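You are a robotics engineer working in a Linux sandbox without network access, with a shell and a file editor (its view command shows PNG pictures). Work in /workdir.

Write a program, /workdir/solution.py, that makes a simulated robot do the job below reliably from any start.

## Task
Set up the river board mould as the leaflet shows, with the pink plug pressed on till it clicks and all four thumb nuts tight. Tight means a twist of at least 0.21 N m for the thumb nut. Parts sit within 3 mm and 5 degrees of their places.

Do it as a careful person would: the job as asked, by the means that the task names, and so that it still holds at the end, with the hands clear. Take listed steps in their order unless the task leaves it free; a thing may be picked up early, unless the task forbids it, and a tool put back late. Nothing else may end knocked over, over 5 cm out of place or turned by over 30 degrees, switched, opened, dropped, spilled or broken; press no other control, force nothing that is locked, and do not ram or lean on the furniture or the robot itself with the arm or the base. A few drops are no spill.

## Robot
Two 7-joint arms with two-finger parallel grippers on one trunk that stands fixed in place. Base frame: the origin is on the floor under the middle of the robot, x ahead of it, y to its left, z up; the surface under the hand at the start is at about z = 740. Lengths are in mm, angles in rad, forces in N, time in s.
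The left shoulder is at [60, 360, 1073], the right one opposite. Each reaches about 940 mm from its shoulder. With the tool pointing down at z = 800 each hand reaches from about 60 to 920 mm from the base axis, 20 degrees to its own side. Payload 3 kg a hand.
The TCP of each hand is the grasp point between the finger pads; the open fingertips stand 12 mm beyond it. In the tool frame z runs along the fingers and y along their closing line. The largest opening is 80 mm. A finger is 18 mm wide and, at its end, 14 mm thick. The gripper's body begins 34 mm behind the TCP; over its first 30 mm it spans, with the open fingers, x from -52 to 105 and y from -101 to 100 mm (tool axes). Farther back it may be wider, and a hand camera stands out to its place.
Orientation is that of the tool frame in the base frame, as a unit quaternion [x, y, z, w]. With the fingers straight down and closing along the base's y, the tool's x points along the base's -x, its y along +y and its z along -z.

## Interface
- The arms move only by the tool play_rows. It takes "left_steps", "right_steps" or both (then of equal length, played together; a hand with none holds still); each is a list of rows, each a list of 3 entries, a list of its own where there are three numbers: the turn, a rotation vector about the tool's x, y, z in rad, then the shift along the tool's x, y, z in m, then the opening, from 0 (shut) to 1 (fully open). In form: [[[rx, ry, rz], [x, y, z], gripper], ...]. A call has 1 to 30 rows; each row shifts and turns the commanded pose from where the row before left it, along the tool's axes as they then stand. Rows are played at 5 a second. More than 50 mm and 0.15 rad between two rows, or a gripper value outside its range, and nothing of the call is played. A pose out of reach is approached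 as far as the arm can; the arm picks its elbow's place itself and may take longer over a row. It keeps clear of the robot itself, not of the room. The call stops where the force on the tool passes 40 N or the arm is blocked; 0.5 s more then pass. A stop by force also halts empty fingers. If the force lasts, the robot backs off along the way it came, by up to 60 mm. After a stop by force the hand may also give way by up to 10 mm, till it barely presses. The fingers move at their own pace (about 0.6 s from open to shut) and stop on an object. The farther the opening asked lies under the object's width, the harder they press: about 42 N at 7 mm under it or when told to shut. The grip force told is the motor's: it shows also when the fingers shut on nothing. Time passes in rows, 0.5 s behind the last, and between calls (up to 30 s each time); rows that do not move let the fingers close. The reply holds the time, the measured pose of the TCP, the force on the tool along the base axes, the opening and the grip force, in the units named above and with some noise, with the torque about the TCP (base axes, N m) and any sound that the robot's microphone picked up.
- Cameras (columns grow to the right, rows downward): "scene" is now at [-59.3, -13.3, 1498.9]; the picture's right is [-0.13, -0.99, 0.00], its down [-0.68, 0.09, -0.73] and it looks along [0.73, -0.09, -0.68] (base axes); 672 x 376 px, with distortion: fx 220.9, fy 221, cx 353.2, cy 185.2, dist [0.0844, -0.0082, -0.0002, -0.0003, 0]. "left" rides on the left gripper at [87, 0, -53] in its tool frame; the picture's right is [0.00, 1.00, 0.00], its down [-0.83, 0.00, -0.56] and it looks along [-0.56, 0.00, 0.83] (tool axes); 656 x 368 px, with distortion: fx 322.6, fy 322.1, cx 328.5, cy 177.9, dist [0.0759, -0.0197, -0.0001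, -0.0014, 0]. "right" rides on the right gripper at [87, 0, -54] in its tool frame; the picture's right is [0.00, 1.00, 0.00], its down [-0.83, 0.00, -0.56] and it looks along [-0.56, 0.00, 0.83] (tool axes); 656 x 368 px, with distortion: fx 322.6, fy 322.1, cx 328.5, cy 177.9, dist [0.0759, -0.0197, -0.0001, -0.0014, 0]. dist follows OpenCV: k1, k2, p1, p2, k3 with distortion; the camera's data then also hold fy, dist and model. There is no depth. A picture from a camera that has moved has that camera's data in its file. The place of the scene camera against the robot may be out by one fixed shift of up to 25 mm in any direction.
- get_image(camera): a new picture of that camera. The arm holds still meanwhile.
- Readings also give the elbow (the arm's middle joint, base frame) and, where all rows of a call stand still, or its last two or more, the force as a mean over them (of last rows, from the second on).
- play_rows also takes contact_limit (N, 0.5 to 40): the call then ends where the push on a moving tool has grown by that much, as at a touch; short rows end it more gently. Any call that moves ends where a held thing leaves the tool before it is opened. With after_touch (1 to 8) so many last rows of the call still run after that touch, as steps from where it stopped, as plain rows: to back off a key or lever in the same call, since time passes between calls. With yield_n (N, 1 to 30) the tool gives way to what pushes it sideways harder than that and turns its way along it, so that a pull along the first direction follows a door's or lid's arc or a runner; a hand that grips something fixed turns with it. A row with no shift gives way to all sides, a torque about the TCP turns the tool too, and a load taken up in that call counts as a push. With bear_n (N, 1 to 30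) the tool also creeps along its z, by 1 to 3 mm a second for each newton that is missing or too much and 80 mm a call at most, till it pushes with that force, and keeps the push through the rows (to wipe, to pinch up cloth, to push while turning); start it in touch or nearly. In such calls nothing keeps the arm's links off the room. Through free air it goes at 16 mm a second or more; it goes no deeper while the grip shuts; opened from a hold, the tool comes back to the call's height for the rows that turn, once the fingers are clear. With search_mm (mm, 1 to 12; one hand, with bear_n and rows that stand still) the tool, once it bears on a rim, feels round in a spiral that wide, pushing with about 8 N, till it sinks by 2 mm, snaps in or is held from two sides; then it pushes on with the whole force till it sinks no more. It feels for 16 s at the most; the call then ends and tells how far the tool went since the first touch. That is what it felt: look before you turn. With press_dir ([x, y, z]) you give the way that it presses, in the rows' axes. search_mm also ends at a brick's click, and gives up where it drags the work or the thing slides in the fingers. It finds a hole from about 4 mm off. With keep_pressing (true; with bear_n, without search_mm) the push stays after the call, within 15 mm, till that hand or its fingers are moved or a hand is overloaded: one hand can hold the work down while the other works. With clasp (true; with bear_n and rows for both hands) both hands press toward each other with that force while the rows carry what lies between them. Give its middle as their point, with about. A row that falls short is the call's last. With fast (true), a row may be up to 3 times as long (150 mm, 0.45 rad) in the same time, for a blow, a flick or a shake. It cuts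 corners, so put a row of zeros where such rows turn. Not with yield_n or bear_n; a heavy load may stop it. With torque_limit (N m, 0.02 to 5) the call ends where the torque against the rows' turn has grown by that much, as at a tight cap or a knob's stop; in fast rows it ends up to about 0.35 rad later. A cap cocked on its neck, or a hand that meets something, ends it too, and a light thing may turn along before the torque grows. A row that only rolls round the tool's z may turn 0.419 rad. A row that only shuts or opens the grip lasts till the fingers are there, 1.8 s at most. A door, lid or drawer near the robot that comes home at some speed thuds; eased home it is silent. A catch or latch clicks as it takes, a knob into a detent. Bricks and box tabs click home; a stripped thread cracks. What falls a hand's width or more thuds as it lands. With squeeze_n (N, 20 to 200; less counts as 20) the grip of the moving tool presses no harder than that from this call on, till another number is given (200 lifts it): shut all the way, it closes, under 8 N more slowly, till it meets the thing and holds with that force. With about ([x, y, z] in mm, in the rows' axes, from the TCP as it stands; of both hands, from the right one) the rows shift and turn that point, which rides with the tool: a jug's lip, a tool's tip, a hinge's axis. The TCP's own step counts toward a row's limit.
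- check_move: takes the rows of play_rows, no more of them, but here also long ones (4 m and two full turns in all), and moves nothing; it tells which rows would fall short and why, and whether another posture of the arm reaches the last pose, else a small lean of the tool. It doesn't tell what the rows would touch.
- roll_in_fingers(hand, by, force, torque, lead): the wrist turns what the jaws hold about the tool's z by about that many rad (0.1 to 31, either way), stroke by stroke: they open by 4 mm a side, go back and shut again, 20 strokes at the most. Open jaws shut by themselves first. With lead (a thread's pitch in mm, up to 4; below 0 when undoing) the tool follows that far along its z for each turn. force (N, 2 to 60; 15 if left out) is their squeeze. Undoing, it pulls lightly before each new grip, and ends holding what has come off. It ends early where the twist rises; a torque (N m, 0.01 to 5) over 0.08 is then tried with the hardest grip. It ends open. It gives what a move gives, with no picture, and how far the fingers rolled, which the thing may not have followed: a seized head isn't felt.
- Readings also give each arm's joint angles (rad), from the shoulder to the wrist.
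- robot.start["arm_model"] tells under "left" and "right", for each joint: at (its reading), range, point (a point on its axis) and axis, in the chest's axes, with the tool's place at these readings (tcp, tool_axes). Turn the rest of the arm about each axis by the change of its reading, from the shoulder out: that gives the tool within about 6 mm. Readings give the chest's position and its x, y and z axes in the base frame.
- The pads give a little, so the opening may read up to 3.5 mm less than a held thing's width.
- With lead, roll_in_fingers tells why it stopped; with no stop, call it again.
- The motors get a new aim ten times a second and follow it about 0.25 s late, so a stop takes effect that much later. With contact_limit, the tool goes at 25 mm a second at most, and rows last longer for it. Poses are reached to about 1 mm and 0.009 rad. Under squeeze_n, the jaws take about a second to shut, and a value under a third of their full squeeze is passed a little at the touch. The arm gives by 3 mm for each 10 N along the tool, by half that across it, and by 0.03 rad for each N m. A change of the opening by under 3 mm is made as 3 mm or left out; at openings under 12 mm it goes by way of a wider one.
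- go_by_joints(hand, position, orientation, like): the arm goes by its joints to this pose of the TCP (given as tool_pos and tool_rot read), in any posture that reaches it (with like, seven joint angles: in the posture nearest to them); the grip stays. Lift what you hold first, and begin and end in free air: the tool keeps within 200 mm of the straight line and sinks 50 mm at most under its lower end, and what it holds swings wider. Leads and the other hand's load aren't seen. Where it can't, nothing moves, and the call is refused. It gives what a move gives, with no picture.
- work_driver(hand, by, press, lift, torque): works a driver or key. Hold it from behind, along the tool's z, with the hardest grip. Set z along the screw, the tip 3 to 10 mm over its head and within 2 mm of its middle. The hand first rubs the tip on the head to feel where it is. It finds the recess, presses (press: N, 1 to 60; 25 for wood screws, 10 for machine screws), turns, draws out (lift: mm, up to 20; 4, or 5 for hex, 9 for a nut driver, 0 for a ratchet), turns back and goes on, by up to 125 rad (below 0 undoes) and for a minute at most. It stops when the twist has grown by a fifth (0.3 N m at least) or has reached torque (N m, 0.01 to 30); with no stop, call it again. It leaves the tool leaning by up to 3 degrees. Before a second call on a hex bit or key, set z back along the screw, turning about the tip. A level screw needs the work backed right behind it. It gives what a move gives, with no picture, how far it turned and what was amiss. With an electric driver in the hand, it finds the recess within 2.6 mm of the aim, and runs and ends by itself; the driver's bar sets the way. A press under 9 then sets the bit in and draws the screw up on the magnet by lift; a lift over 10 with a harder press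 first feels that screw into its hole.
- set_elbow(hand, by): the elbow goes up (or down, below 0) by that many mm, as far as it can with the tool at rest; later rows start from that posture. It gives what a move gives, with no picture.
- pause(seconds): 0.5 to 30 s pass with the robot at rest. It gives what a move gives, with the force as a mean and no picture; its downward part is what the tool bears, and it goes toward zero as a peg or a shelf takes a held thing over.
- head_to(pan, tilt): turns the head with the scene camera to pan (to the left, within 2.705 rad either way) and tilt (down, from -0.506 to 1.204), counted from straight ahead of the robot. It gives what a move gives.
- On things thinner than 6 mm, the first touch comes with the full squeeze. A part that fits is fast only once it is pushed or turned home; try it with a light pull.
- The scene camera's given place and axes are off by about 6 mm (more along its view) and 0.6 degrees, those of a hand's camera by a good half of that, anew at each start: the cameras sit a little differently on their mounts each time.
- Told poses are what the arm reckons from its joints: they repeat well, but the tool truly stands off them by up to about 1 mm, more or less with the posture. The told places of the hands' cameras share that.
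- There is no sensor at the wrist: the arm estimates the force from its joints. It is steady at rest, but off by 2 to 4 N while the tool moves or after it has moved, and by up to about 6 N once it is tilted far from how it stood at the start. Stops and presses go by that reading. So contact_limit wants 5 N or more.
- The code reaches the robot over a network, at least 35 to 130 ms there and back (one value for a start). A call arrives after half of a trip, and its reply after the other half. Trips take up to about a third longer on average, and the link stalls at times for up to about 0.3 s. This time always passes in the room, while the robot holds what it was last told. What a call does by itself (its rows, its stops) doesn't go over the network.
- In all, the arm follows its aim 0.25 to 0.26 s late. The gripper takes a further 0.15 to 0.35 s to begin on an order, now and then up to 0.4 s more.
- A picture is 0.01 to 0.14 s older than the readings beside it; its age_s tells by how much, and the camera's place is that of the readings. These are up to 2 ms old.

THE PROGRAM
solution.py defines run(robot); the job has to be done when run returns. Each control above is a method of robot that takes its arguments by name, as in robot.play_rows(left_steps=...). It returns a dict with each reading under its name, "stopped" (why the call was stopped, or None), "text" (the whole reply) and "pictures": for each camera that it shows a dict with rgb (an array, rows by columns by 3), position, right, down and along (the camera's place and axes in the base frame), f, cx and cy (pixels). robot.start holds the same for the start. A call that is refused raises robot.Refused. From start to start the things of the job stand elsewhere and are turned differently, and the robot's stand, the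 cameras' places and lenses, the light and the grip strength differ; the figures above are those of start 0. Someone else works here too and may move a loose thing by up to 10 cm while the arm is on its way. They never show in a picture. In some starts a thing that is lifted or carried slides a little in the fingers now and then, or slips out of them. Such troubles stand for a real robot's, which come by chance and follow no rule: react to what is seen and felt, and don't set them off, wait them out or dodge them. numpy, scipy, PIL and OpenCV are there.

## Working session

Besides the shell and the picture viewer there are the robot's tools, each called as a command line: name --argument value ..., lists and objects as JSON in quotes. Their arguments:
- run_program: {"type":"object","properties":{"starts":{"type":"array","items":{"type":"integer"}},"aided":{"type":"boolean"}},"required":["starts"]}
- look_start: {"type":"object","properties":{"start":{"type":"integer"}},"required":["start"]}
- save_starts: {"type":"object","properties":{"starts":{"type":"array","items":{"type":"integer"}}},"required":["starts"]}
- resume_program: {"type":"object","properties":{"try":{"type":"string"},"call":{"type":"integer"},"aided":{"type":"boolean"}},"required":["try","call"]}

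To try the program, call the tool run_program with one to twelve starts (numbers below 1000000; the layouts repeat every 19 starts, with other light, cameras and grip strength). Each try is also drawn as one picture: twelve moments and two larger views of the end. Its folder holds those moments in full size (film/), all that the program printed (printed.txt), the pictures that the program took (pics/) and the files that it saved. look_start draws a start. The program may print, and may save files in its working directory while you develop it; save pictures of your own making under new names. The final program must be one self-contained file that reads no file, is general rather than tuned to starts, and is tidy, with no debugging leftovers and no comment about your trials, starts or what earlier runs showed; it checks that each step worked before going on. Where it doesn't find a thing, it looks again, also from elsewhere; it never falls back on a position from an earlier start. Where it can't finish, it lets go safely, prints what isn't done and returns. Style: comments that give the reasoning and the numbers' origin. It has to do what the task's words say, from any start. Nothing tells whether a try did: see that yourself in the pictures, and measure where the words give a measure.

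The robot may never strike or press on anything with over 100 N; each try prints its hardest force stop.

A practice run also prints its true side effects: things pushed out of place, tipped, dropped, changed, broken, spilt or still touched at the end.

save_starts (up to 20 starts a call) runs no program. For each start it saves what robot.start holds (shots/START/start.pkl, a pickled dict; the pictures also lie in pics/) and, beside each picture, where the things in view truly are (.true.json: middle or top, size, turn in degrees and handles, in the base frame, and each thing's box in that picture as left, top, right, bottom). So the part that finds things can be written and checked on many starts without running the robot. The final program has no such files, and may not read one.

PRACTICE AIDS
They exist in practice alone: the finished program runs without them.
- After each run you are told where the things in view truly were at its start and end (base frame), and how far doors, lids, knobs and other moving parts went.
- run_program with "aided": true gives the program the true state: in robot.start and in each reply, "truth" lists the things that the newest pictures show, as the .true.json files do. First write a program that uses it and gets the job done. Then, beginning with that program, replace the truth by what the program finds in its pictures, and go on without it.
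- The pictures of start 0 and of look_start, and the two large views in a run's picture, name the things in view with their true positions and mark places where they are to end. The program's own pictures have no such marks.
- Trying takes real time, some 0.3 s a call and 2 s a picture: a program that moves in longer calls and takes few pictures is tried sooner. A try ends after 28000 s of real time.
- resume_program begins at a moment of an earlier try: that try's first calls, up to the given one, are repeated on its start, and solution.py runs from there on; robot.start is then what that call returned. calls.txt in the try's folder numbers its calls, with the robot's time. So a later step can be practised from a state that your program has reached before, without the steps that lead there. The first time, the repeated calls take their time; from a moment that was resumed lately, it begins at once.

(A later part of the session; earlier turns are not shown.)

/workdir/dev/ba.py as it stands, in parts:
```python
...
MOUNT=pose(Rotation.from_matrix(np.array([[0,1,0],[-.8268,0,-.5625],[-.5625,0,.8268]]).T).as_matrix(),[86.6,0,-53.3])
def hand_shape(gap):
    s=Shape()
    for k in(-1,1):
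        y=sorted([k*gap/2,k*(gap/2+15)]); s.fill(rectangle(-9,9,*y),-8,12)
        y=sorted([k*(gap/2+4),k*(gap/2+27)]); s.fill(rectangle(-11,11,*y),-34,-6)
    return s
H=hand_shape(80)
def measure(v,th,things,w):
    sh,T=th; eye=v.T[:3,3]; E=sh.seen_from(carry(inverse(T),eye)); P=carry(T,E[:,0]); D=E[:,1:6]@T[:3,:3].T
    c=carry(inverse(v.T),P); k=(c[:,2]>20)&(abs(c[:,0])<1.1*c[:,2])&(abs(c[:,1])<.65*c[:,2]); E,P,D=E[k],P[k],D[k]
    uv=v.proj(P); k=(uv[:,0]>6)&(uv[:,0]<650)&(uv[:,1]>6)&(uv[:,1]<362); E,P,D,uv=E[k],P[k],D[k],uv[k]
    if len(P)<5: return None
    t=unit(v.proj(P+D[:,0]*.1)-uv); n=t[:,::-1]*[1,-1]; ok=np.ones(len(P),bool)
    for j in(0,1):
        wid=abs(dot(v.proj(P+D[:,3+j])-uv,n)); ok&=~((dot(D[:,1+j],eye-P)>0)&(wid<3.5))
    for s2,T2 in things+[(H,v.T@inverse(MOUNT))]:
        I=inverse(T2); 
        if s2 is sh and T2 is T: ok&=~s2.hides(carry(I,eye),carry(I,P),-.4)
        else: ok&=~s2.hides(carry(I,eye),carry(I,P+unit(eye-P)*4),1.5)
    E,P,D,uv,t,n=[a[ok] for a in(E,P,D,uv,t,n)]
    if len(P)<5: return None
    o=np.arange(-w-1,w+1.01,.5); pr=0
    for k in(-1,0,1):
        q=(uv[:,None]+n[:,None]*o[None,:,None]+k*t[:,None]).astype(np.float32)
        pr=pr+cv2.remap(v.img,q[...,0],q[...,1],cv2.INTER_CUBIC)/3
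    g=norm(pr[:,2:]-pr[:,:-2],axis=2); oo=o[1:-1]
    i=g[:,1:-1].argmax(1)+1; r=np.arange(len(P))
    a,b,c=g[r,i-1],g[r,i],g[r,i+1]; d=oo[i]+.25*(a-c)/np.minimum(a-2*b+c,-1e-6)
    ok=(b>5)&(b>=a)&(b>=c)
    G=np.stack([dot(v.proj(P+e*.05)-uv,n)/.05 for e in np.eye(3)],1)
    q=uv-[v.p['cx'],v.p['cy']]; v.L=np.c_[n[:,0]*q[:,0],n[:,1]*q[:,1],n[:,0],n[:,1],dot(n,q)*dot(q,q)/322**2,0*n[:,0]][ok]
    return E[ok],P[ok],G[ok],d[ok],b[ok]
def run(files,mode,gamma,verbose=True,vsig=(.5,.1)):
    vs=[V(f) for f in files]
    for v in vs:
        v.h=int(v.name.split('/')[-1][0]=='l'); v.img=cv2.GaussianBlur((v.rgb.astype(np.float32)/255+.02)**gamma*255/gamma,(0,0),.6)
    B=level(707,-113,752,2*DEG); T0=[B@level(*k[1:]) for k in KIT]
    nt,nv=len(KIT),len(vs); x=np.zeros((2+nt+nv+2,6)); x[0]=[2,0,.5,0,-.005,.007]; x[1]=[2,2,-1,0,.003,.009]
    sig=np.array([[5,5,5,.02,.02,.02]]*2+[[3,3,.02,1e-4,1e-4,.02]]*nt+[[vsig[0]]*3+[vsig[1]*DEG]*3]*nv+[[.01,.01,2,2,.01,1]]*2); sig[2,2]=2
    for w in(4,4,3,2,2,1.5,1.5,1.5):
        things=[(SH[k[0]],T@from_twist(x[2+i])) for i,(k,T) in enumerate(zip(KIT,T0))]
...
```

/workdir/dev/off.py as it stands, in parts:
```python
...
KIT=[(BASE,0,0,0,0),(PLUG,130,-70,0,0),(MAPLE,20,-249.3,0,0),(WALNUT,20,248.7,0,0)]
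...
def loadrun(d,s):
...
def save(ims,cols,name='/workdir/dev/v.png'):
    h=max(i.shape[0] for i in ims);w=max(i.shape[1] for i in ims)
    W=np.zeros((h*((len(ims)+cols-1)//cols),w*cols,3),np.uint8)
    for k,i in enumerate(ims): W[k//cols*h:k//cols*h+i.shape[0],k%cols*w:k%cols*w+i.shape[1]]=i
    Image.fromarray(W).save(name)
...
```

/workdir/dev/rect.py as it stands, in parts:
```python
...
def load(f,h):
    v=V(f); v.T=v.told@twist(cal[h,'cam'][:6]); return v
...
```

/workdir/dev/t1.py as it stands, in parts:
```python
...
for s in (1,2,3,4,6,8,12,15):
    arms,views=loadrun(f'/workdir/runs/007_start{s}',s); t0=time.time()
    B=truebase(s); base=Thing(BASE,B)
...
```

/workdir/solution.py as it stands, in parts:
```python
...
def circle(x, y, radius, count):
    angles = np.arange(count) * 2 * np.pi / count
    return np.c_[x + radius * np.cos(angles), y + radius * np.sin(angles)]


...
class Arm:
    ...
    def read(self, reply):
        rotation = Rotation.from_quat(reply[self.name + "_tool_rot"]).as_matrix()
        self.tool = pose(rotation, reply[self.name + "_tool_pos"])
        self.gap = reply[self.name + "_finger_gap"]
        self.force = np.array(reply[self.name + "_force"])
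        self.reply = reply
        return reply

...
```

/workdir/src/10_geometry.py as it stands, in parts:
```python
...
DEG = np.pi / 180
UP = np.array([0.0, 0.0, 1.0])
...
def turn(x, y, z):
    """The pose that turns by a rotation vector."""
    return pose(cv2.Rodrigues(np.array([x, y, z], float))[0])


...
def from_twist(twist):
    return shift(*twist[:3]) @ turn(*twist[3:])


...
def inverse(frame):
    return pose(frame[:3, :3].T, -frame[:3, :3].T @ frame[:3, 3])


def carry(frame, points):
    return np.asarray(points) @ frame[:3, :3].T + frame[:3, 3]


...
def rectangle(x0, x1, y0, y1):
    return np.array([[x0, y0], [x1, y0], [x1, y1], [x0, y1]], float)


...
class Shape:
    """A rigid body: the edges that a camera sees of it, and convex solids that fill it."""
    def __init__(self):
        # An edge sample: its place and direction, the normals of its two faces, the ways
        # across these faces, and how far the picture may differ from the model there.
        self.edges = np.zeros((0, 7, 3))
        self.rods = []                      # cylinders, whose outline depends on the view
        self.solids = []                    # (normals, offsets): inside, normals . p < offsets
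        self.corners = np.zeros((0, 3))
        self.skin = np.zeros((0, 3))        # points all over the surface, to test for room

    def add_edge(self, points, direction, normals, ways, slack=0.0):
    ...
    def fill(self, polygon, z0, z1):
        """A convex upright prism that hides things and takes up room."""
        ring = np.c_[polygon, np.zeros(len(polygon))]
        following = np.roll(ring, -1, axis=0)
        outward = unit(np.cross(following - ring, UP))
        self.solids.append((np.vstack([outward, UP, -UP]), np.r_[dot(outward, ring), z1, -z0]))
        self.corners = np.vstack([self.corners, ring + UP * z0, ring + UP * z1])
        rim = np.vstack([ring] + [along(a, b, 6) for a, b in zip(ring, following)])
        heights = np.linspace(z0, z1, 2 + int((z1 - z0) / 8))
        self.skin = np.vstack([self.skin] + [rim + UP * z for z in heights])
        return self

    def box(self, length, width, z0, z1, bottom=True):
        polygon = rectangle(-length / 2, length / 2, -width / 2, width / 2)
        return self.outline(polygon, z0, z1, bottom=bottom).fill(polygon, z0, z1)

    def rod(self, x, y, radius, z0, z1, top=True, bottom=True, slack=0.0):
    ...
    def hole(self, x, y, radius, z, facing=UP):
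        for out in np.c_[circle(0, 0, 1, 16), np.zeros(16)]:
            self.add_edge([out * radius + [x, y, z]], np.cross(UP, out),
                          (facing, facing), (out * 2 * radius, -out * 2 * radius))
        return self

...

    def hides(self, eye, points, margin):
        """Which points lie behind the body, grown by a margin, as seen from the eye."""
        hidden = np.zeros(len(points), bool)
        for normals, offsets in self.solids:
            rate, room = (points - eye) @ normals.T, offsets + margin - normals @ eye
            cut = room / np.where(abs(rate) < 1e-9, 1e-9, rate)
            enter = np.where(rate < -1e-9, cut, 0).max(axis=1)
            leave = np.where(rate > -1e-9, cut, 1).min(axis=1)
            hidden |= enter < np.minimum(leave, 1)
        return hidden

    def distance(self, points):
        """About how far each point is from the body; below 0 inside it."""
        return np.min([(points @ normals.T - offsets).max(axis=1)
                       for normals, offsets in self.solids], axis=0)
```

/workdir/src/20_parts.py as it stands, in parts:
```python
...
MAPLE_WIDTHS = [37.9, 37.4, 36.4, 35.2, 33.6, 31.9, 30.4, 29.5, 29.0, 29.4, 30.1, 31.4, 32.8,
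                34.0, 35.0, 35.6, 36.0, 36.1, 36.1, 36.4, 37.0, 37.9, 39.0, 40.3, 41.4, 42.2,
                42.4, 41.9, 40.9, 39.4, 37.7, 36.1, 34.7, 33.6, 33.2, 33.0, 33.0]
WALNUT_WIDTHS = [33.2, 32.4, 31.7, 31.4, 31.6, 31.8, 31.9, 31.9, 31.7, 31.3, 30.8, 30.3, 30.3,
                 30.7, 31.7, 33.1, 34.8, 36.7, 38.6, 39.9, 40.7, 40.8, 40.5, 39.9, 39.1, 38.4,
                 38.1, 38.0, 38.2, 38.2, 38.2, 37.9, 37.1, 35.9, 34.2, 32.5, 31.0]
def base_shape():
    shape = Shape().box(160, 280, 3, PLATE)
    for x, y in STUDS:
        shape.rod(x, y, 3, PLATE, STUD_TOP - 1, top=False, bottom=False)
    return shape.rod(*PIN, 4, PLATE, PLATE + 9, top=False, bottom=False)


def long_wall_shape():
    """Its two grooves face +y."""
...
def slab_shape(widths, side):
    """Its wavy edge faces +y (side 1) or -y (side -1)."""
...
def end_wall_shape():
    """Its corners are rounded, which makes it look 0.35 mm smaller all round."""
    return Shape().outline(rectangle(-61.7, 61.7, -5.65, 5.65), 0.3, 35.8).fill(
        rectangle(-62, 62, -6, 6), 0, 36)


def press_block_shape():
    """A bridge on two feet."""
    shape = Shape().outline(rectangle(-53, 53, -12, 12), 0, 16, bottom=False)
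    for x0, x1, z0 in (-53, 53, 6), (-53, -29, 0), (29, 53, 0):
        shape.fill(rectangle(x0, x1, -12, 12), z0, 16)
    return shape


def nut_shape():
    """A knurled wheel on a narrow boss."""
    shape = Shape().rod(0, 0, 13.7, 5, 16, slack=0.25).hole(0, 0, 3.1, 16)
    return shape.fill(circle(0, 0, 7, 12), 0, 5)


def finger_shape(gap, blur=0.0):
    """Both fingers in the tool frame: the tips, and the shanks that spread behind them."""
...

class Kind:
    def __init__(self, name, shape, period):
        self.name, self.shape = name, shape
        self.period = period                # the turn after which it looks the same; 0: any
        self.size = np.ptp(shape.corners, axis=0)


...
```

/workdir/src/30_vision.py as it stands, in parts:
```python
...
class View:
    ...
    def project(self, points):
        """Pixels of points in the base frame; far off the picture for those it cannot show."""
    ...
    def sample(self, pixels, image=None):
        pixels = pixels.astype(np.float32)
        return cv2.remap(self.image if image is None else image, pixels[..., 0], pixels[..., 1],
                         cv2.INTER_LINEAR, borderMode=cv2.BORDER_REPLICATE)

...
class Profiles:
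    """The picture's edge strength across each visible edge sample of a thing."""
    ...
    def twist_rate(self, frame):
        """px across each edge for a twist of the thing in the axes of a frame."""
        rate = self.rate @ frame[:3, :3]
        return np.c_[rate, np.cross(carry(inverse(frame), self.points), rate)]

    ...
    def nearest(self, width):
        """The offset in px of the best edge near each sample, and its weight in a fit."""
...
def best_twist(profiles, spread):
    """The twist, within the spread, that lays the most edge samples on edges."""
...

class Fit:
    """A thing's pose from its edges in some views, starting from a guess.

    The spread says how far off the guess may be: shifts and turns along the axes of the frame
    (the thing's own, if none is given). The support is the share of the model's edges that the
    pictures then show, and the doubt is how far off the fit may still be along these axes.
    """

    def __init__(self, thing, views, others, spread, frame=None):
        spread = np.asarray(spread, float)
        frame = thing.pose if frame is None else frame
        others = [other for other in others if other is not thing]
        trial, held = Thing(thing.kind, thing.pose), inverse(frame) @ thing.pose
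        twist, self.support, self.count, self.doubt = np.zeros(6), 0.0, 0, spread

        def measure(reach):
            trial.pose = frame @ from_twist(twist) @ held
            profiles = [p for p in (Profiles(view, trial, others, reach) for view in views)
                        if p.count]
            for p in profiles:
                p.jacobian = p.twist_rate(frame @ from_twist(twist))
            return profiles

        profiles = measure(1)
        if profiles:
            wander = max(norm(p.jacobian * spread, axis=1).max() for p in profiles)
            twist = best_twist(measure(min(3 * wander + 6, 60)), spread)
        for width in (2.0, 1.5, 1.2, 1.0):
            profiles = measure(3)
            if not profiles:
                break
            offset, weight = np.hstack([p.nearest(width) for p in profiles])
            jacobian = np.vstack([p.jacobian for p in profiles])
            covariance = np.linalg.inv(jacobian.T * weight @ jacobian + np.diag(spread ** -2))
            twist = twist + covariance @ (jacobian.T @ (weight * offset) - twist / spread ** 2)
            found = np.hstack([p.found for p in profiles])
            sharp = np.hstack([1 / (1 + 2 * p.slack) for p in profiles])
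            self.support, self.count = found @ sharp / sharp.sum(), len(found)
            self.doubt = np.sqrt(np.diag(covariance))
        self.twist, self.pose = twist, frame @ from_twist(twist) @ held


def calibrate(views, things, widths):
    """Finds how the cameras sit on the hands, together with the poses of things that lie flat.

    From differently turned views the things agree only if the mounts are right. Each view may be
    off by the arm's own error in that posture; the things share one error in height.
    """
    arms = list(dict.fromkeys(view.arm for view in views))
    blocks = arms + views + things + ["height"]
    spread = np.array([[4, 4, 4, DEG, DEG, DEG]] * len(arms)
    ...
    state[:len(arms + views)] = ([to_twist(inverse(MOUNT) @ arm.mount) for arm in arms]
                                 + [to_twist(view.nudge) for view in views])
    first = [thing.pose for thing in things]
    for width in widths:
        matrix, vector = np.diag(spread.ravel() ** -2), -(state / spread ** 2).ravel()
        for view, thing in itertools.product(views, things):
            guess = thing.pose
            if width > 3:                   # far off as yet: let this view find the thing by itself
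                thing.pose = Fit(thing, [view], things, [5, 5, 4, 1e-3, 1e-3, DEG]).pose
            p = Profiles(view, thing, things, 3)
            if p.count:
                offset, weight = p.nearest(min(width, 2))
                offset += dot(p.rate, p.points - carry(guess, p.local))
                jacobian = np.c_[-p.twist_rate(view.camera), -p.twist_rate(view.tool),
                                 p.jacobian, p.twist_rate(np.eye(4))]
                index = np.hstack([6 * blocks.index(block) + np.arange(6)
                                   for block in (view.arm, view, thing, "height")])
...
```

View /workdir/dev/v.png

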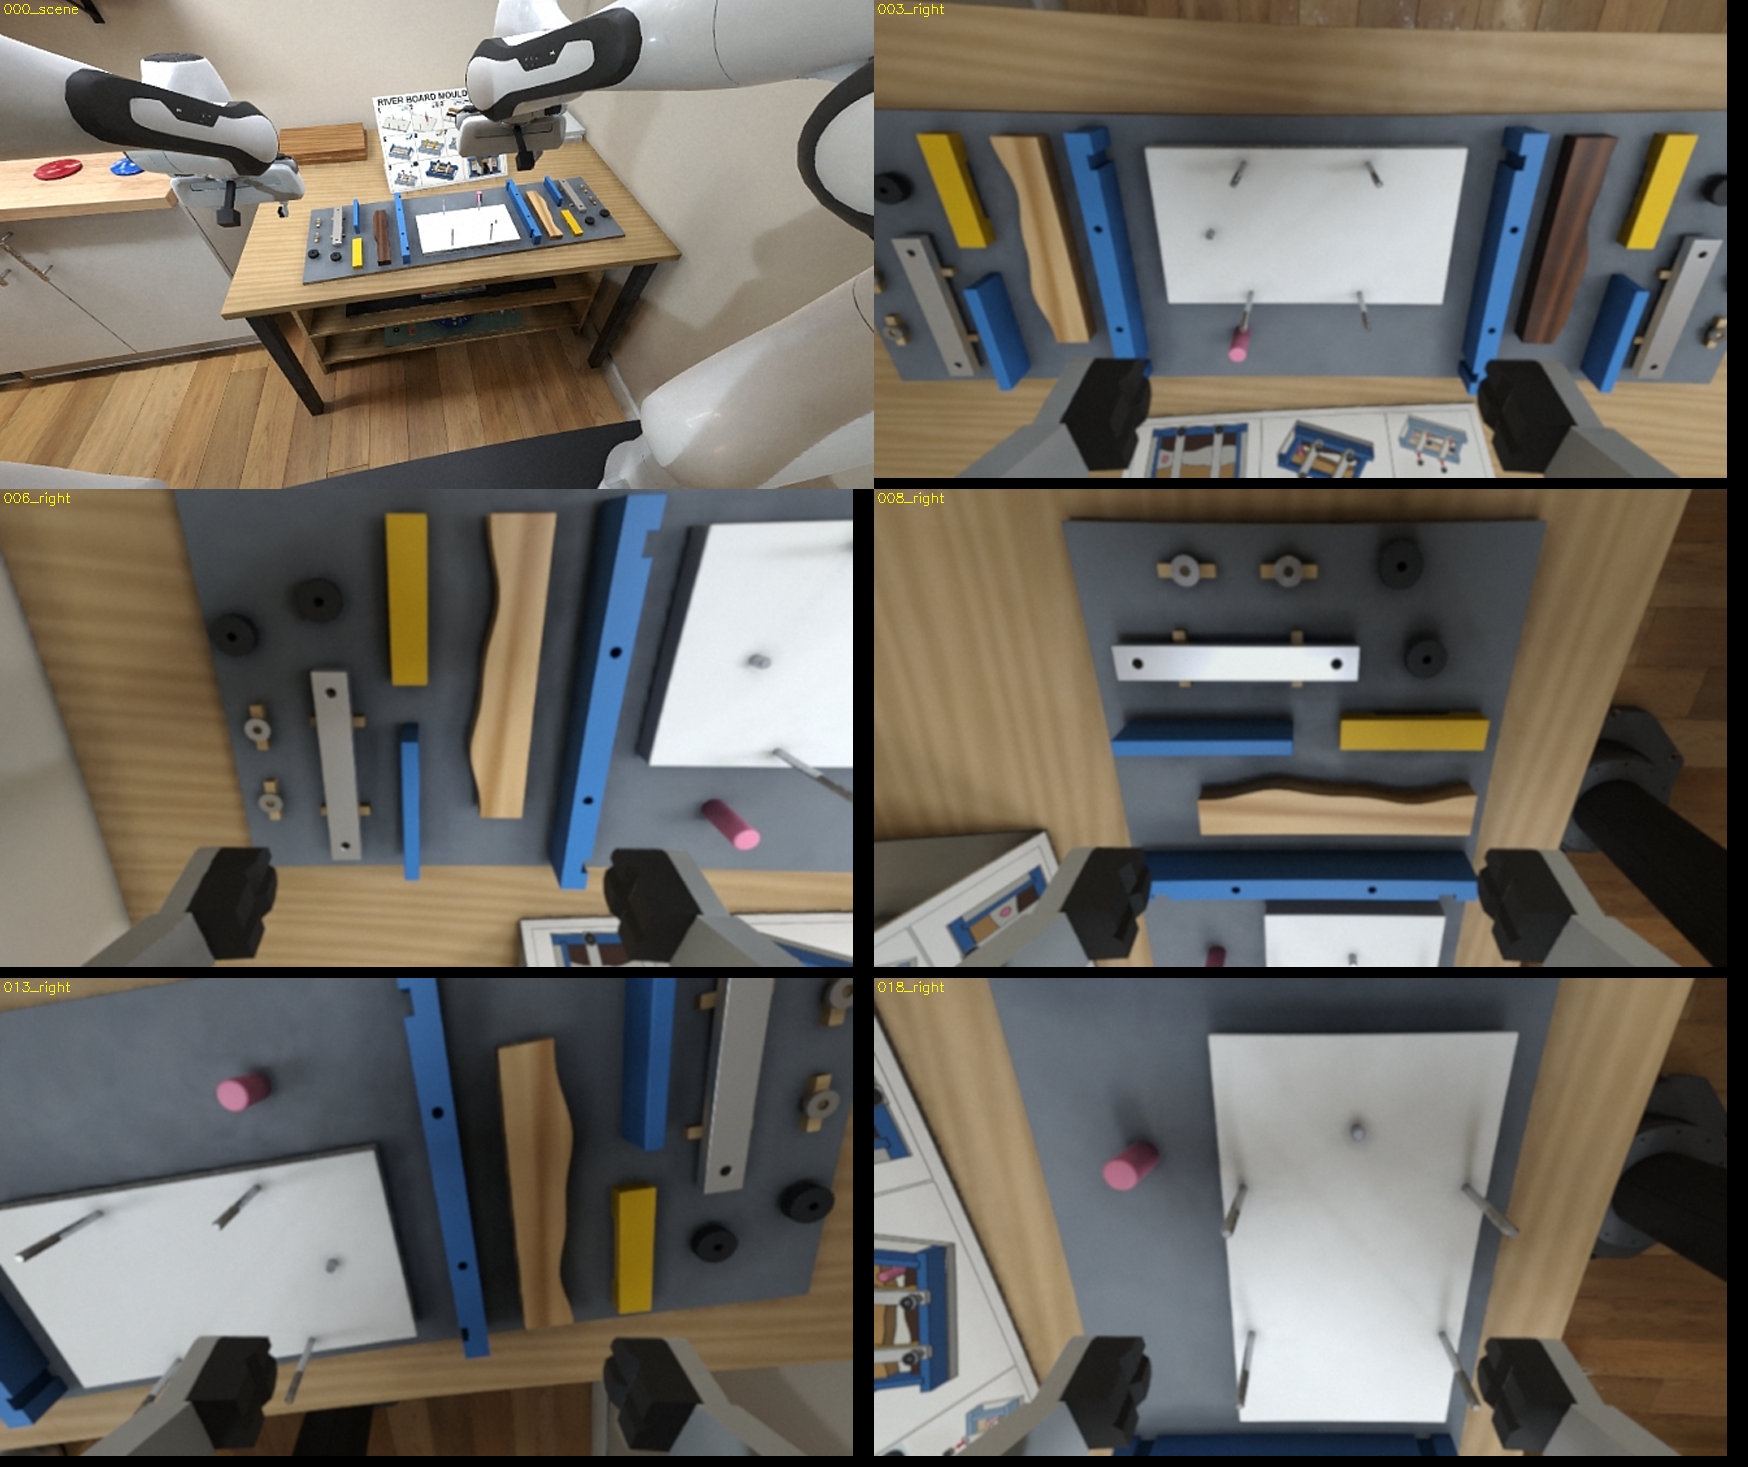

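```bash
cd /workdir; python3 - <<'E'
import pickle,numpy as np,cv2
from PIL import Image
p=pickle.load(open('runs/004_start0/above.pkl','rb'))
print({k:(v if k!='rgb' else v.shape) for k,v in p.items()})
Image.fromarray(cv2.resize(p['rgb'][::-1,::-1],None,fx=2.5,fy=2.5,interpolation=cv2.INTER_CUBIC)).save('dev/v.png')
E
ls runs/003_start0 runs/002_start1 runs/005_start0 runs/006_start0; cat dev/tab.txt | head -40
```

```text
{'position': array([ 811.7, -159.6,  872.7]), 'right': array([-0.0364,  0.9994,  0.0053]), 'down': array([0.3495, 0.0077, 0.9369]), 'along': array([ 0.9363,  0.036 , -0.3495]), 'f': 322.6, 'cx': 328.5, 'cy': 177.9, 'fy': 322.1, 'dist': array([ 0.0759, -0.0197, -0.0001, -0.0014,  0.    ]), 'model': 'radial', 'age_s': 0.032, 'rgb': (368, 656, 3), 'tool': (array([ 913.5, -155.9,  879.1]), array([[-0.81812504, -0.03474075,  0.57398998],
       [-0.02630528,  0.99938946,  0.02299435],
       [-0.57443838,  0.00371329, -0.81853941]])), 'truth': [{'name': 'mould base', 'centre': [707.0, -113.0, 792.0], 'size': [280.0, 160.0, 81.0], 'yaw': -88.0, 'tilt': 0, 'foot_top_z': [752.0, 833.0]}, {'name': 'long wall', 'centre': [745.0, 75.0, 770.0], 'size': [280.0, 20.0, 36.0], 'yaw': -178.0, 'tilt': 0, 'foot_top_z': [752.0, 788.0]}, {'name': 'end wall', 'centre': [810.0, 206.0, 770.0], 'size': [12.0, 124.0, 36.0], 'yaw': -88.0, 'tilt': 0, 'foot_top_z': [752.0, 788.0]}, {'name': 'walnut slab', 'centre': [718.0, 136.0, 762.0], 'size': [216.0, 41.0, 20.0], 'yaw': 2.0, 'tilt': 0, 'foot_top_z': [752.0, 772.0]}, {'name': 'press block', 'centre': [660.0, 201.0, 760.0], 'size': [24.0, 106.0, 16.0], 'yaw': -88.0, 'tilt': 0, 'foot_top_z': [752.0, 768.0]}, {'name': 'clamp bar', 'centre': [783.0, 260.0, 765.0], 'size': [24.0, 164.0, 10.0], 'yaw': -88.0, 'tilt': 0, 'foot_top_z':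 [760.0, 770.0]}, {'name': 'long wall', 'centre': [759.0, -297.0, 770.0], 'size': [280.0, 20.0, 36.0], 'yaw': 2.0, 'tilt': 0, 'foot_top_z': [752.0, 788.0]}, {'name': 'end wall', 'centre': [834.0, -423.0, 770.0], 'size': [12.0, 124.0, 36.0], 'yaw': -88.0, 'tilt': 0, 'foot_top_z': [752.0, 788.0]}, {'name': 'maple slab', 'centre': [736.0, -361.0, 762.0], 'size': [216.0, 43.0, 20.0], 'yaw': -178.0, 'tilt': 0, 'foot_top_z': [752.0, 772.0]}, {'name': 'press block', 'centre': [684.0, -429.0, 760.0], 'size': [24.0, 106.0, 16.0], 'yaw': -88.0, 'tilt': 0, 'foot_top_z': [752.0, 768.0]}, {'name': 'clamp bar', 'centre': [811.0, -479.0, 765.0], 'size': [24.0, 164.0, 10.0], 'yaw': -88.0, 'tilt': 0, 'foot_top_z': [760.0, 770.0]}, {'name': 'thick washer', 'centre': [746.0, 317.0, 761.0], 'size': [18.0, 18.0, 3.0], 'yaw': -88.0, 'tilt': 0, 'foot_top_z': [760.0, 763.0]}, {'name': 'thick washer', 'centre': [811.0, 319.0, 761.0], 'size': [18.0, 18.0, 3.0], 'yaw': -88.0, 'tilt': 0, 'foot_top_z': [760.0, 763.0]}, {'name': 'thumb nut', 'centre': [655.0, 258.0, 760.0], 'size': [28.0, 28.0, 16.0], 'yaw': 2.0, 'tilt': 0, 'foot_top_z': [752.0, 768.0]}, {'name': 'thumb nut', 'centre': [676.0, 317.0, 760.0], 'size': [28.0, 28.0, 16.0], 'yaw': 2.0, 'tilt': 0, 'foot_top_z': [752.0, 768.0]}, {'name': 'thumb nut', 'centre': [683.0, -486.0, 760.0], 'size': [28.0, 28.0, 16.0], 'yaw': 2.0, 'tilt': 0, 'foot_top_z': [752.0, 768.0]}]}
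runs/002_start1:
pics

runs/003_start0:
calls.txt
film
film.png
leaf_0.pkl
leaf_1.pkl
leaf_2.pkl
leaf_3.pkl
leaf_4.pkl
leaf_5.pkl
leaf_6.pkl
leaf_7.pkl
leaf_8.pkl
leaf_all.pkl
pics
printed.txt
solution.py

runs/005_start0:
calls.txt
f00.pkl
f03.pkl
film
film.png
g0.pkl
g1.pkl
g2.pkl
g3.pkl
pics
printed.txt
solution.py

runs/006_start0:
calls.txt
film
film.png
l0.pkl
l1.pkl
l10.pkl
l2.pkl
l3.pkl
l4.pkl
l5.pkl
l6.pkl
l7.pkl
l8.pkl
l9.pkl
pics
printed.txt
r0.pkl
r1.pkl
r10.pkl
r11.pkl
r12.pkl
r2.pkl
r3.pkl
r4.pkl
r5.pkl
r6.pkl
r7.pkl
r8.pkl
r9.pkl
solution.py
START 0 [707.0, -113.0, 792.0] -88.0 [280.0, 160.0, 81.0] [752.0, 833.0] [501.3, 279.8, 1008.1] [552.2, -255.5, 1073.6] [-0.1, 0.0, 1072.8]
   clamp bar          89    370  yaw     0 [24.0, 164.0, 10.0] [760.0, 770.0] 
   clamp bar          91   -369  yaw     0 [24.0, 164.0, 10.0] [760.0, 770.0] 
   end wall          114    315  yaw     0 [12.0, 124.0, 36.0] [752.0, 788.0] 
   end wall          116   -314  yaw     0 [12.0, 124.0, 36.0] [752.0, 788.0] 
   long wall          45    187  yaw   -90 [280.0, 20.0, 36.0] [752.0, 788.0] 
   long wall          46   -186  yaw    90 [280.0, 20.0, 36.0] [752.0, 788.0] 
   maple slab         20   -249  yaw   -90 [216.0, 43.0, 20.0] [752.0, 772.0] 
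   press block       -36    315  yaw     0 [24.0, 106.0, 16.0] [752.0, 768.0] 
   press block       -34   -315  yaw     0 [24.0, 106.0, 16.0] [752.0, 768.0] 
   thick washer       54    428  yaw     0 [18.0, 18.0, 3.0] [760.0, 763.0] 
   thick washer      119    428  yaw     0 [18.0, 18.0, 3.0] [760.0, 763.0] 
   thick washer       56   -427  yaw     0 [18.0, 18.0, 3.0] [760.0, 763.0] 
   thick washer      121   -427  yaw     0 [18.0, 18.0, 3.0] [760.0, 763.0] 
   thumb nut         -39    373  yaw    90 [28.0, 28.0, 16.0] [752.0, 768.0] 
   walnut slab        20    248  yaw    90 [216.0, 41.0, 20.0] [752.0, 772.0] 
START 1 [710.0, -176.0, 792.0] -94.0 [280.0, 160.0, 81.0] [752.0, 833.0] [610.2, 296.1, 1057.3] [526.0, -189.1, 1010.8] [-0.0, -0.2, 1073.1]
   clamp bar          89    370  yaw     0 [24.0, 164.0, 10.0] [760.0, 770.0] 
   clamp bar          91   -371  yaw     0 [24.0, 164.0, 10.0] [760.0, 770.0] 
   end wall          115    315  yaw     0 [12.0, 124.0, 36.0] [752.0, 788.0] 
   end wall          116   -315  yaw     0 [12.0, 124.0, 36.0] [752.0, 788.0] 
   long wall          45    186  yaw   -90 [280.0, 20.0, 36.0] [752.0, 788.0] 
   long wall          46   -186  yaw    90 [280.0, 20.0, 36.0] [752.0, 788.0] 
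   maple slab         20   -249  yaw   -90 [216.0, 43.0, 20.0] [752.0, 772.0] 
   press block       -35    314  yaw     0 [24.0, 106.0, 16.0] [752.0, 768.0] 
   press block       -34   -315  yaw     0 [24.0, 106.0, 16.0] [752.0, 768.0] 
   thick washer       54    428  yaw     0 [18.0, 18.0, 3.0] [760.0, 763.0] 
   thick washer      119    428  yaw     0 [18.0, 18.0, 3.0] [760.0, 763.0] 
   thick washer       56   -428  yaw     0 [18.0, 18.0, 3.0] [760.0, 763.0] 
   thick washer      121   -428  yaw     0 [18.0, 18.0, 3.0] [760.0, 763.0] 
   thumb nut         -38    371  yaw    90 [28.0, 28.0, 16.0] [752.0, 768.0] 
   walnut slab        20    248  yaw    90 [216.0, 41.0, 20.0] [752.0, 772.0] 
START 2 [703.0, -154.0, 792.0] -91.0 [280.0, 160.0, 81.0] [752.0, 833.0] [626.5, 312.2, 1063.9] [632.8, -258.9, 1000.9] [0.1, 0.1, 1072.8]
   clamp bar          88    371  yaw     0 [24.0, 164.0, 10.0] [760.0, 770.0] 
   clamp bar          93   -369  yaw     0 [24.0, 164.0, 10.0] [760.0, 770.0] 
   end wall          113    316  yaw     0 [12.0, 124.0, 36.0] [752.0, 788.0] 
   end wall          117   -314  yaw     0 [12.0, 124.0, 36.0] [752.0, 788.0] 
   long wall          44    186  yaw   -90 [280.0, 20.0, 36.0] [752.0, 788.0] 
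   long wall          46   -185  yaw    90 [280.0, 20.0, 36.0] [752.0, 788.0] 
   maple slab         22   -250  yaw   -90 [216.0, 43.0, 20.0] [752.0, 772.0] 
```

View /workdir/dev/v.png

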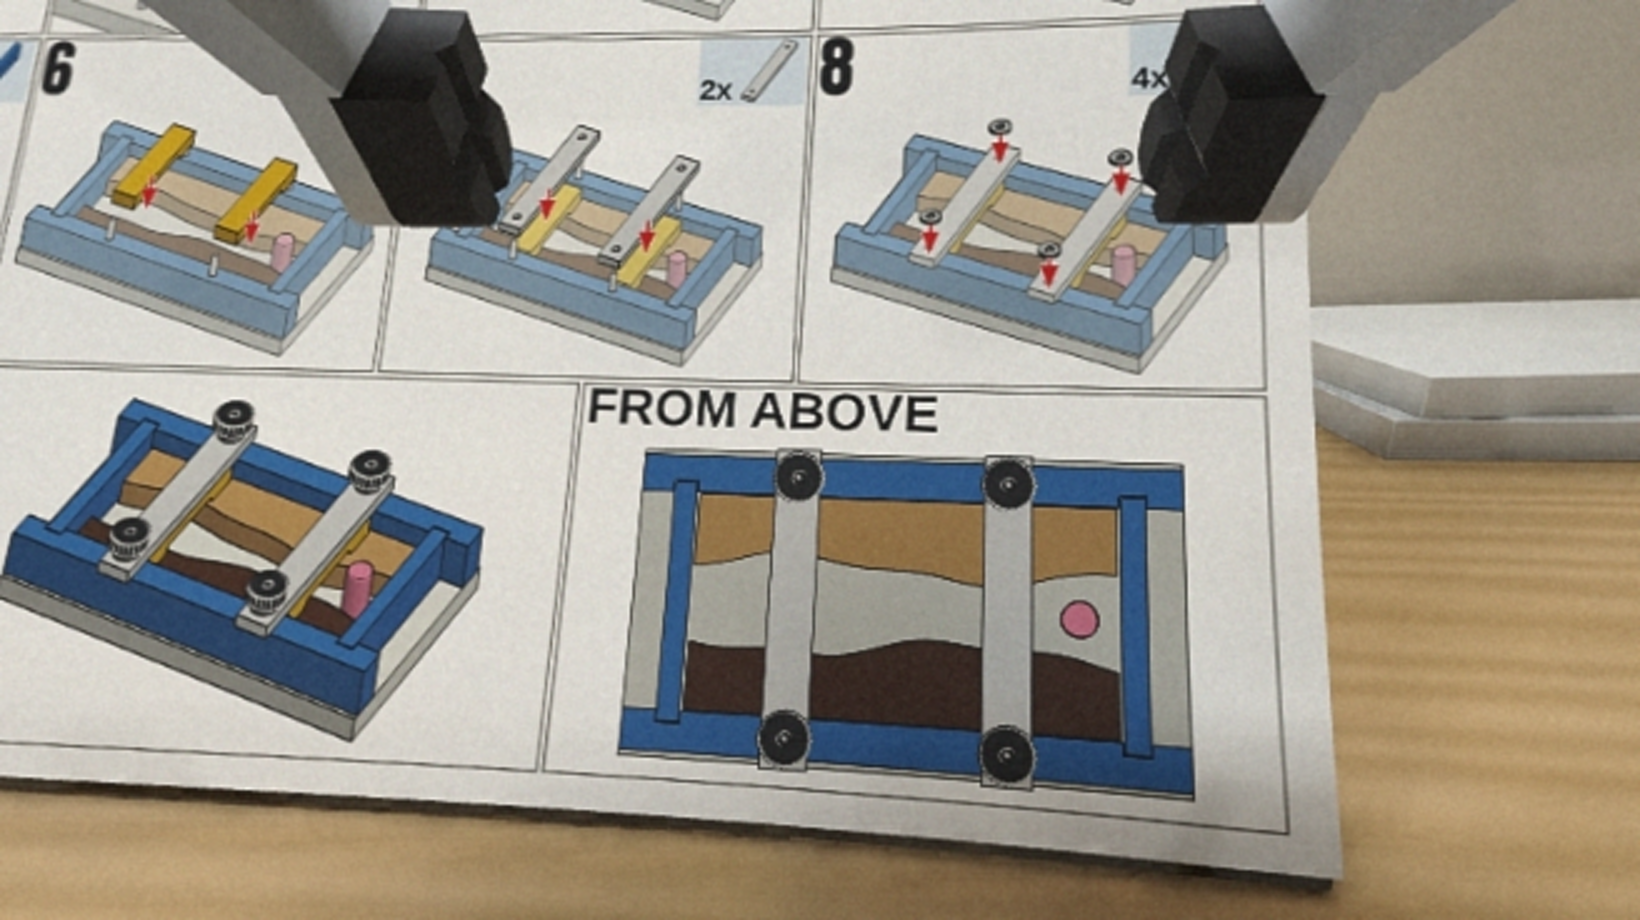

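```bash
cd /workdir; cat > dev/build.sh <<'E'
#!/bin/bash
# concatenates src/*.py (and an optional experiment file) into solution.py
cd /workdir
python3 - "$@" <<'P'
import glob,sys
parts=[open(f).read().strip('\n') for f in sorted(glob.glob('src/*.py'))+sys.argv[1:]]
open('solution.py','w').write('\n\n\n'.join(parts)+'\n')
P
python3 -m py_compile solution.py && wc -l solution.py
E
chmod +x dev/build.sh
cat > dev/above.py <<'E'
exec(open('/workdir/dev/off.py').read())
p=pickle.load(open('/workdir/runs/004_start0/above.pkl','rb'))
K=np.array([[p['f'],0,p['cx']],[0,p['fy'],p['cy']],[0,0,1]])
H_,W_=p['rgb'].shape[:2]
def raw(q): # from rotated 2.5x picture
    q=(np.array(q,float)+.5)/2.5-.5; return np.c_[W_-1-q[:,0],H_-1-q[:,1]]
# outer corners of the long walls in the drawing: (X,Y)
src=raw([(645,454),(1183,468),(1193,796),(619,748)])
dst=np.array([(77,140),(77,-140),(-77,-140),(-77,140)],float)
und=cv2.undistortPoints(src[:,None],K,p['dist'])[:,0]
Hm=cv2.getPerspectiveTransform(dst.astype(np.float32),und.astype(np.float32))
S=5
Y,X=np.meshgrid(np.arange(150*S,-150*S,-1)/S,np.arange(90*S,-90*S,-1)/S)
q=cv2.perspectiveTransform(np.stack([X,Y],-1).reshape(-1,1,2),Hm)[:,0]
px=cv2.projectPoints(np.c_[q,np.ones(len(q))],np.zeros(3),np.zeros(3),K,p['dist'])[0].reshape(X.shape+(2,)).astype(np.float32)
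im=cv2.remap(p['rgb'],px[...,0],px[...,1],cv2.INTER_CUBIC)
def mark(x,y,c): cv2.circle(im,(int((150-y)*S*8),int((90-x)*S*8)),10,c,-1,cv2.LINE_AA,3)
for w,x0,sg in((MAPLE_WIDTHS,56,-1),(WALNUT_WIDTHS,-56,1)):
    for xx,ww in zip(np.linspace(-108,108,37),w):
        mark(x0+sg*ww,-xx,(255,0,0)); mark(x0,-xx,(255,0,0))
for x in range(-56,57,6):
    for y in(-122,-110,110,122): mark(x,y,(0,255,0))
for x,y in STUDS+[PIN]: mark(x,y,(0,255,0))
Image.fromarray(im).save('/workdir/dev/v.png')
E
python3 dev/above.py
```

```text
(no output)
```

View /workdir/dev/v.png

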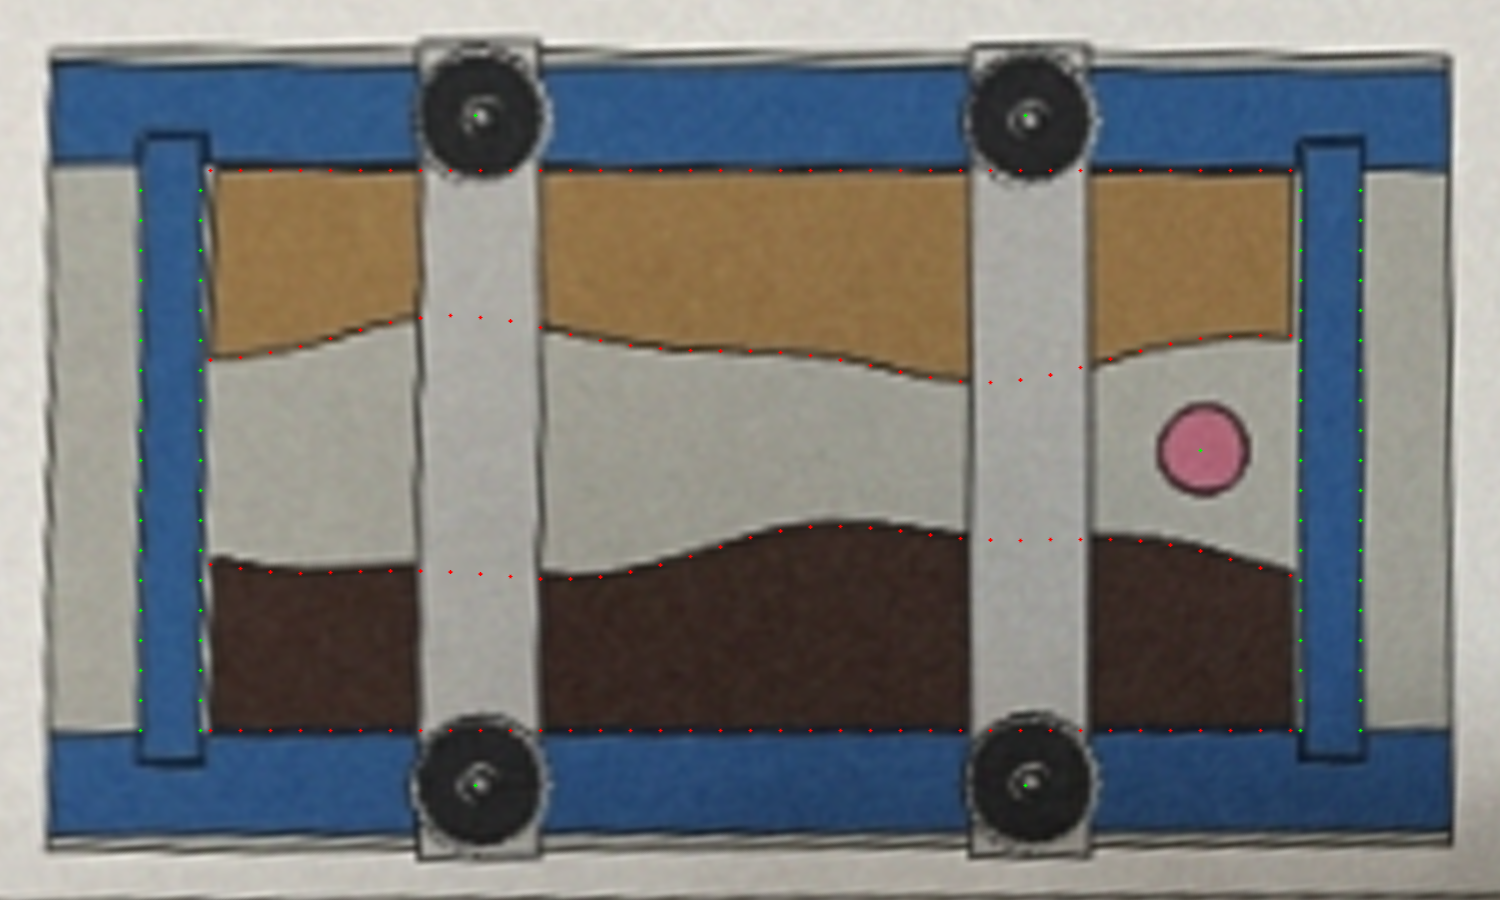

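```bash
cd /workdir
python3 - <<'E'
import re
p='/workdir/src/10_geometry.py'; s=open(p).read()
a=s.index('    def hides(self'); 
s=s[:a]+'''    def hides(self, eye, points, margin):
        """Which points lie behind the body, grown by a margin, as seen from the eye."""
        def crossed(rays, normals, offsets):
            rate, room = rays @ normals.T, offsets + margin - normals @ eye
            cut = room / np.where(abs(rate) < 1e-9, 1e-9, rate)
            enter = np.where(rate < -1e-9, cut, 0).max(axis=1)
            return enter < np.minimum(np.where(rate > -1e-9, cut, 1).min(axis=1), 1)

        hidden = crossed(points - eye, *self.bounds)
        if hidden.any():
            rays = points[hidden] - eye
            hidden[hidden] = np.any([crossed(rays, *solid) for solid in self.solids], axis=0)
        return hidden

    def distance(self, points, far=25.0):
        """About how far the nearest of the points is from the body; below 0 inside it."""
        normals, offsets = self.bounds
        points = points[(points @ normals.T - offsets).max(axis=1) < far]
        return min([far] + [(points @ normals.T - offsets).max(axis=1).min()
                            for normals, offsets in self.solids if len(points)])
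'''
s=s.replace('''        self.corners = np.zeros((0, 3))
        self.skin = np.zeros((0, 3))        # points all over the surface, to test for room
''','''        self.bounds = None                  # the box round all of them, in the same form
        self.skin = np.zeros((0, 3))        # points round their sides, to test for room
''')
s=s.replace('''        self.corners = np.vstack([self.corners, ring + UP * z0, ring + UP * z1])
''','')
s=s.replace('''        self.skin = np.vstack([self.skin] + [rim + UP * z for z in heights])
''','''        self.skin = np.vstack([self.skin] + [rim + UP * z for z in heights])
        axes = np.vstack([np.eye(3), -np.eye(3)])
        self.bounds = axes, (self.skin @ axes.T).max(axis=0)
''')
open(p,'w').write(s)

p='/workdir/src/20_parts.py'; s=open(p).read()
a=s.index('class Kind:')
s=s[:a]+'''def hand_shape(gap):
    """The fingers, the gripper's body, the block on its one side and the camera with its strut."""
    shape = finger_shape(gap)
    for x0, x1, half, z in (-22, 22, 101, -34), (-52, 0, 17, -46), (72, 106, 17, -44), (0, 75, 17, -60):
        shape.fill(rectangle(x0, x1, -half, half), -110, z)
    return shape


class Kind:
    """A kind of part.

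    The period is the turn after which it looks the same (0: any turn). The tips are the heights
    on it down to which the fingertips may reach, the best one first.
    """

    def __init__(self, name, shape, period, tips=()):
        self.name, self.shape, self.period, self.tips = name, shape, period, tips
        self.size = np.ptp(shape.skin, axis=0)
        self.turns = [turn(0, 0, yaw) for yaw in np.arange(0, 2 * np.pi - 1e-6, period or 10 * DEG)]


class Thing:
    def __init__(self, kind, frame):
        self.kind, self.shape, self.pose = kind, kind.shape, frame

    def moved(self, motion):
        return Thing(self.kind, motion @ self.pose)

    def distance(self, shape, frame):
        """About how far it is from another body; below 0 where the two overlap."""
        between = inverse(self.pose) @ frame
        return min(self.shape.distance(carry(between, shape.skin)),
                   shape.distance(carry(inverse(between), self.shape.skin)))


BASE = Kind("mould base", base_shape(), 2 * np.pi)
PLUG = Kind("plug", Shape().rod(0, 0, 9, 0, 40, slack=0.2), 0, (20, 25))
WALNUT = Kind("walnut slab", slab_shape(WALNUT_WIDTHS, 1), 2 * np.pi, (5, 8))
MAPLE = Kind("maple slab", slab_shape(MAPLE_WIDTHS, -1), 2 * np.pi, (5, 8))
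LONG_WALL = Kind("long wall", long_wall_shape(), 2 * np.pi, (23, 25.5))
END_WALL = Kind("end wall", end_wall_shape(), np.pi, (23, 25.5))
BLOCK = Kind("press block", press_block_shape(), np.pi, (4, 6))
BAR = Kind("clamp bar", Shape().box(164, 24, 0, 10).hole(-67, 0, 4, 10).hole(67, 0, 4, 10),
           np.pi, (2, 4))
WASHER = Kind("washer", Shape().rod(0, 0, 9, 0, 3).hole(0, 0, 3.3, 3), 0, (-3,))
NUT = Kind("thumb nut", nut_shape(), 0, (4, 6))
STICK = Kind("stick", Shape().box(36, 8, 0, 8), np.pi)
'''
open(p,'w').write(s)

p='/workdir/src/30_vision.py'; s=open(p).read()
a=s.index('class Fit:'); b=s.index('def calibrate(')
s=s[:a]+'''class Fit:
    """The motion that lays the edges of a rigid group of things on those in some views.

    The spread says how far off their poses may be: shifts and turns along the axes of the frame
    (the first thing's, if none is given). The support is the share of the model's edges that the
    pictures then show, and the doubt is how far off the fit may still be along these axes.
    """

    def __init__(self, group, views, others, spread, frame=None):
        spread = np.asarray(spread, float)
        frame = group[0].pose if frame is None else frame
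        others = [other for other in others if other not in group]
        twist, self.support, self.count, self.doubt = np.zeros(6), 0.0, 0, spread

        def measure(reach):
            trial = [thing.moved(frame @ from_twist(twist) @ inverse(frame)) for thing in group]
            profiles = [Profiles(view, thing, trial + others, reach)
                        for view in views for thing in trial]
            for p in profiles:
                p.jacobian = p.twist_rate(frame @ from_twist(twist))
            return [p for p in profiles if p.count]

        profiles = measure(1)
        if profiles:
            wander = max(norm(p.jacobian * spread, axis=1).max() for p in profiles)
            twist = best_twist(measure(min(3 * wander + 6, 60)), spread)
        for width in (2.0, 1.5, 1.2, 1.0):
            profiles = measure(3)
            if not profiles:
                break
            offset, weight = np.hstack([p.nearest(width) for p in profiles])
            jacobian = np.vstack([p.jacobian for p in profiles])
            covariance = np.linalg.inv(jacobian.T * weight @ jacobian + np.diag(spread ** -2))
            twist = twist + covariance @ (jacobian.T @ (weight * offset) - twist / spread ** 2)
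            found = np.hstack([p.found for p in profiles])
            sharp = np.hstack([1 / (1 + 2 * p.slack) for p in profiles])
            self.support, self.count = found @ sharp / sharp.sum(), len(found)
            self.doubt = np.sqrt(np.diag(covariance))
        self.twist, self.motion = twist, frame @ from_twist(twist) @ inverse(frame)
        self.pose = self.motion @ group[0].pose


'''+s[b:]
s=s.replace("Fit(thing, [view], things, [5","Fit([thing], [view], things, [5")
open(p,'w').write(s)
E
cat > dev/t2.py <<'E'
exec(open('/workdir/dev/off.py').read())
s=4
arms,views=loadrun(f'/workdir/runs/007_start{s}',s)
m,n,P=pickle.load(open(f'/workdir/dev/cal{s}.pkl','rb'))
for a,x in zip(arms.values(),m): a.mount=x
for v,x in zip(views,n): v.nudge=x
things=[Thing(k[0],p) for k,p in zip(KIT,P)]
B=things[0].pose
# ortho pictures at the sticks' top
ims=[]
for v,sg in ((views[1],-1),(views[2],-1),(views[6],1),(views[7],1)):
    S=5
    X,Y=np.meshgrid(np.arange(0,180*S)/S,np.arange(340*S,450*S)/S)
    im=np.clip(v.sample(v.project(carry(B,np.stack([X,sg*Y,0*X+8],-1)))),0,255).astype(np.uint8)
    for x in range(0,180,10): cv2.putText(im,str(x),(x*S-8,10),0,.35,(255,255,0)); im[12:20,x*S]=255
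    for y in range(340,450,10): cv2.putText(im,str(y),(0,(y-340)*S+4),0,.35,(255,255,0)); im[(y-340)*S,25:35]=255
    ims.append(im)
save(ims,2)
E
python3 dev/t2.py
```

```text
(no output)
```

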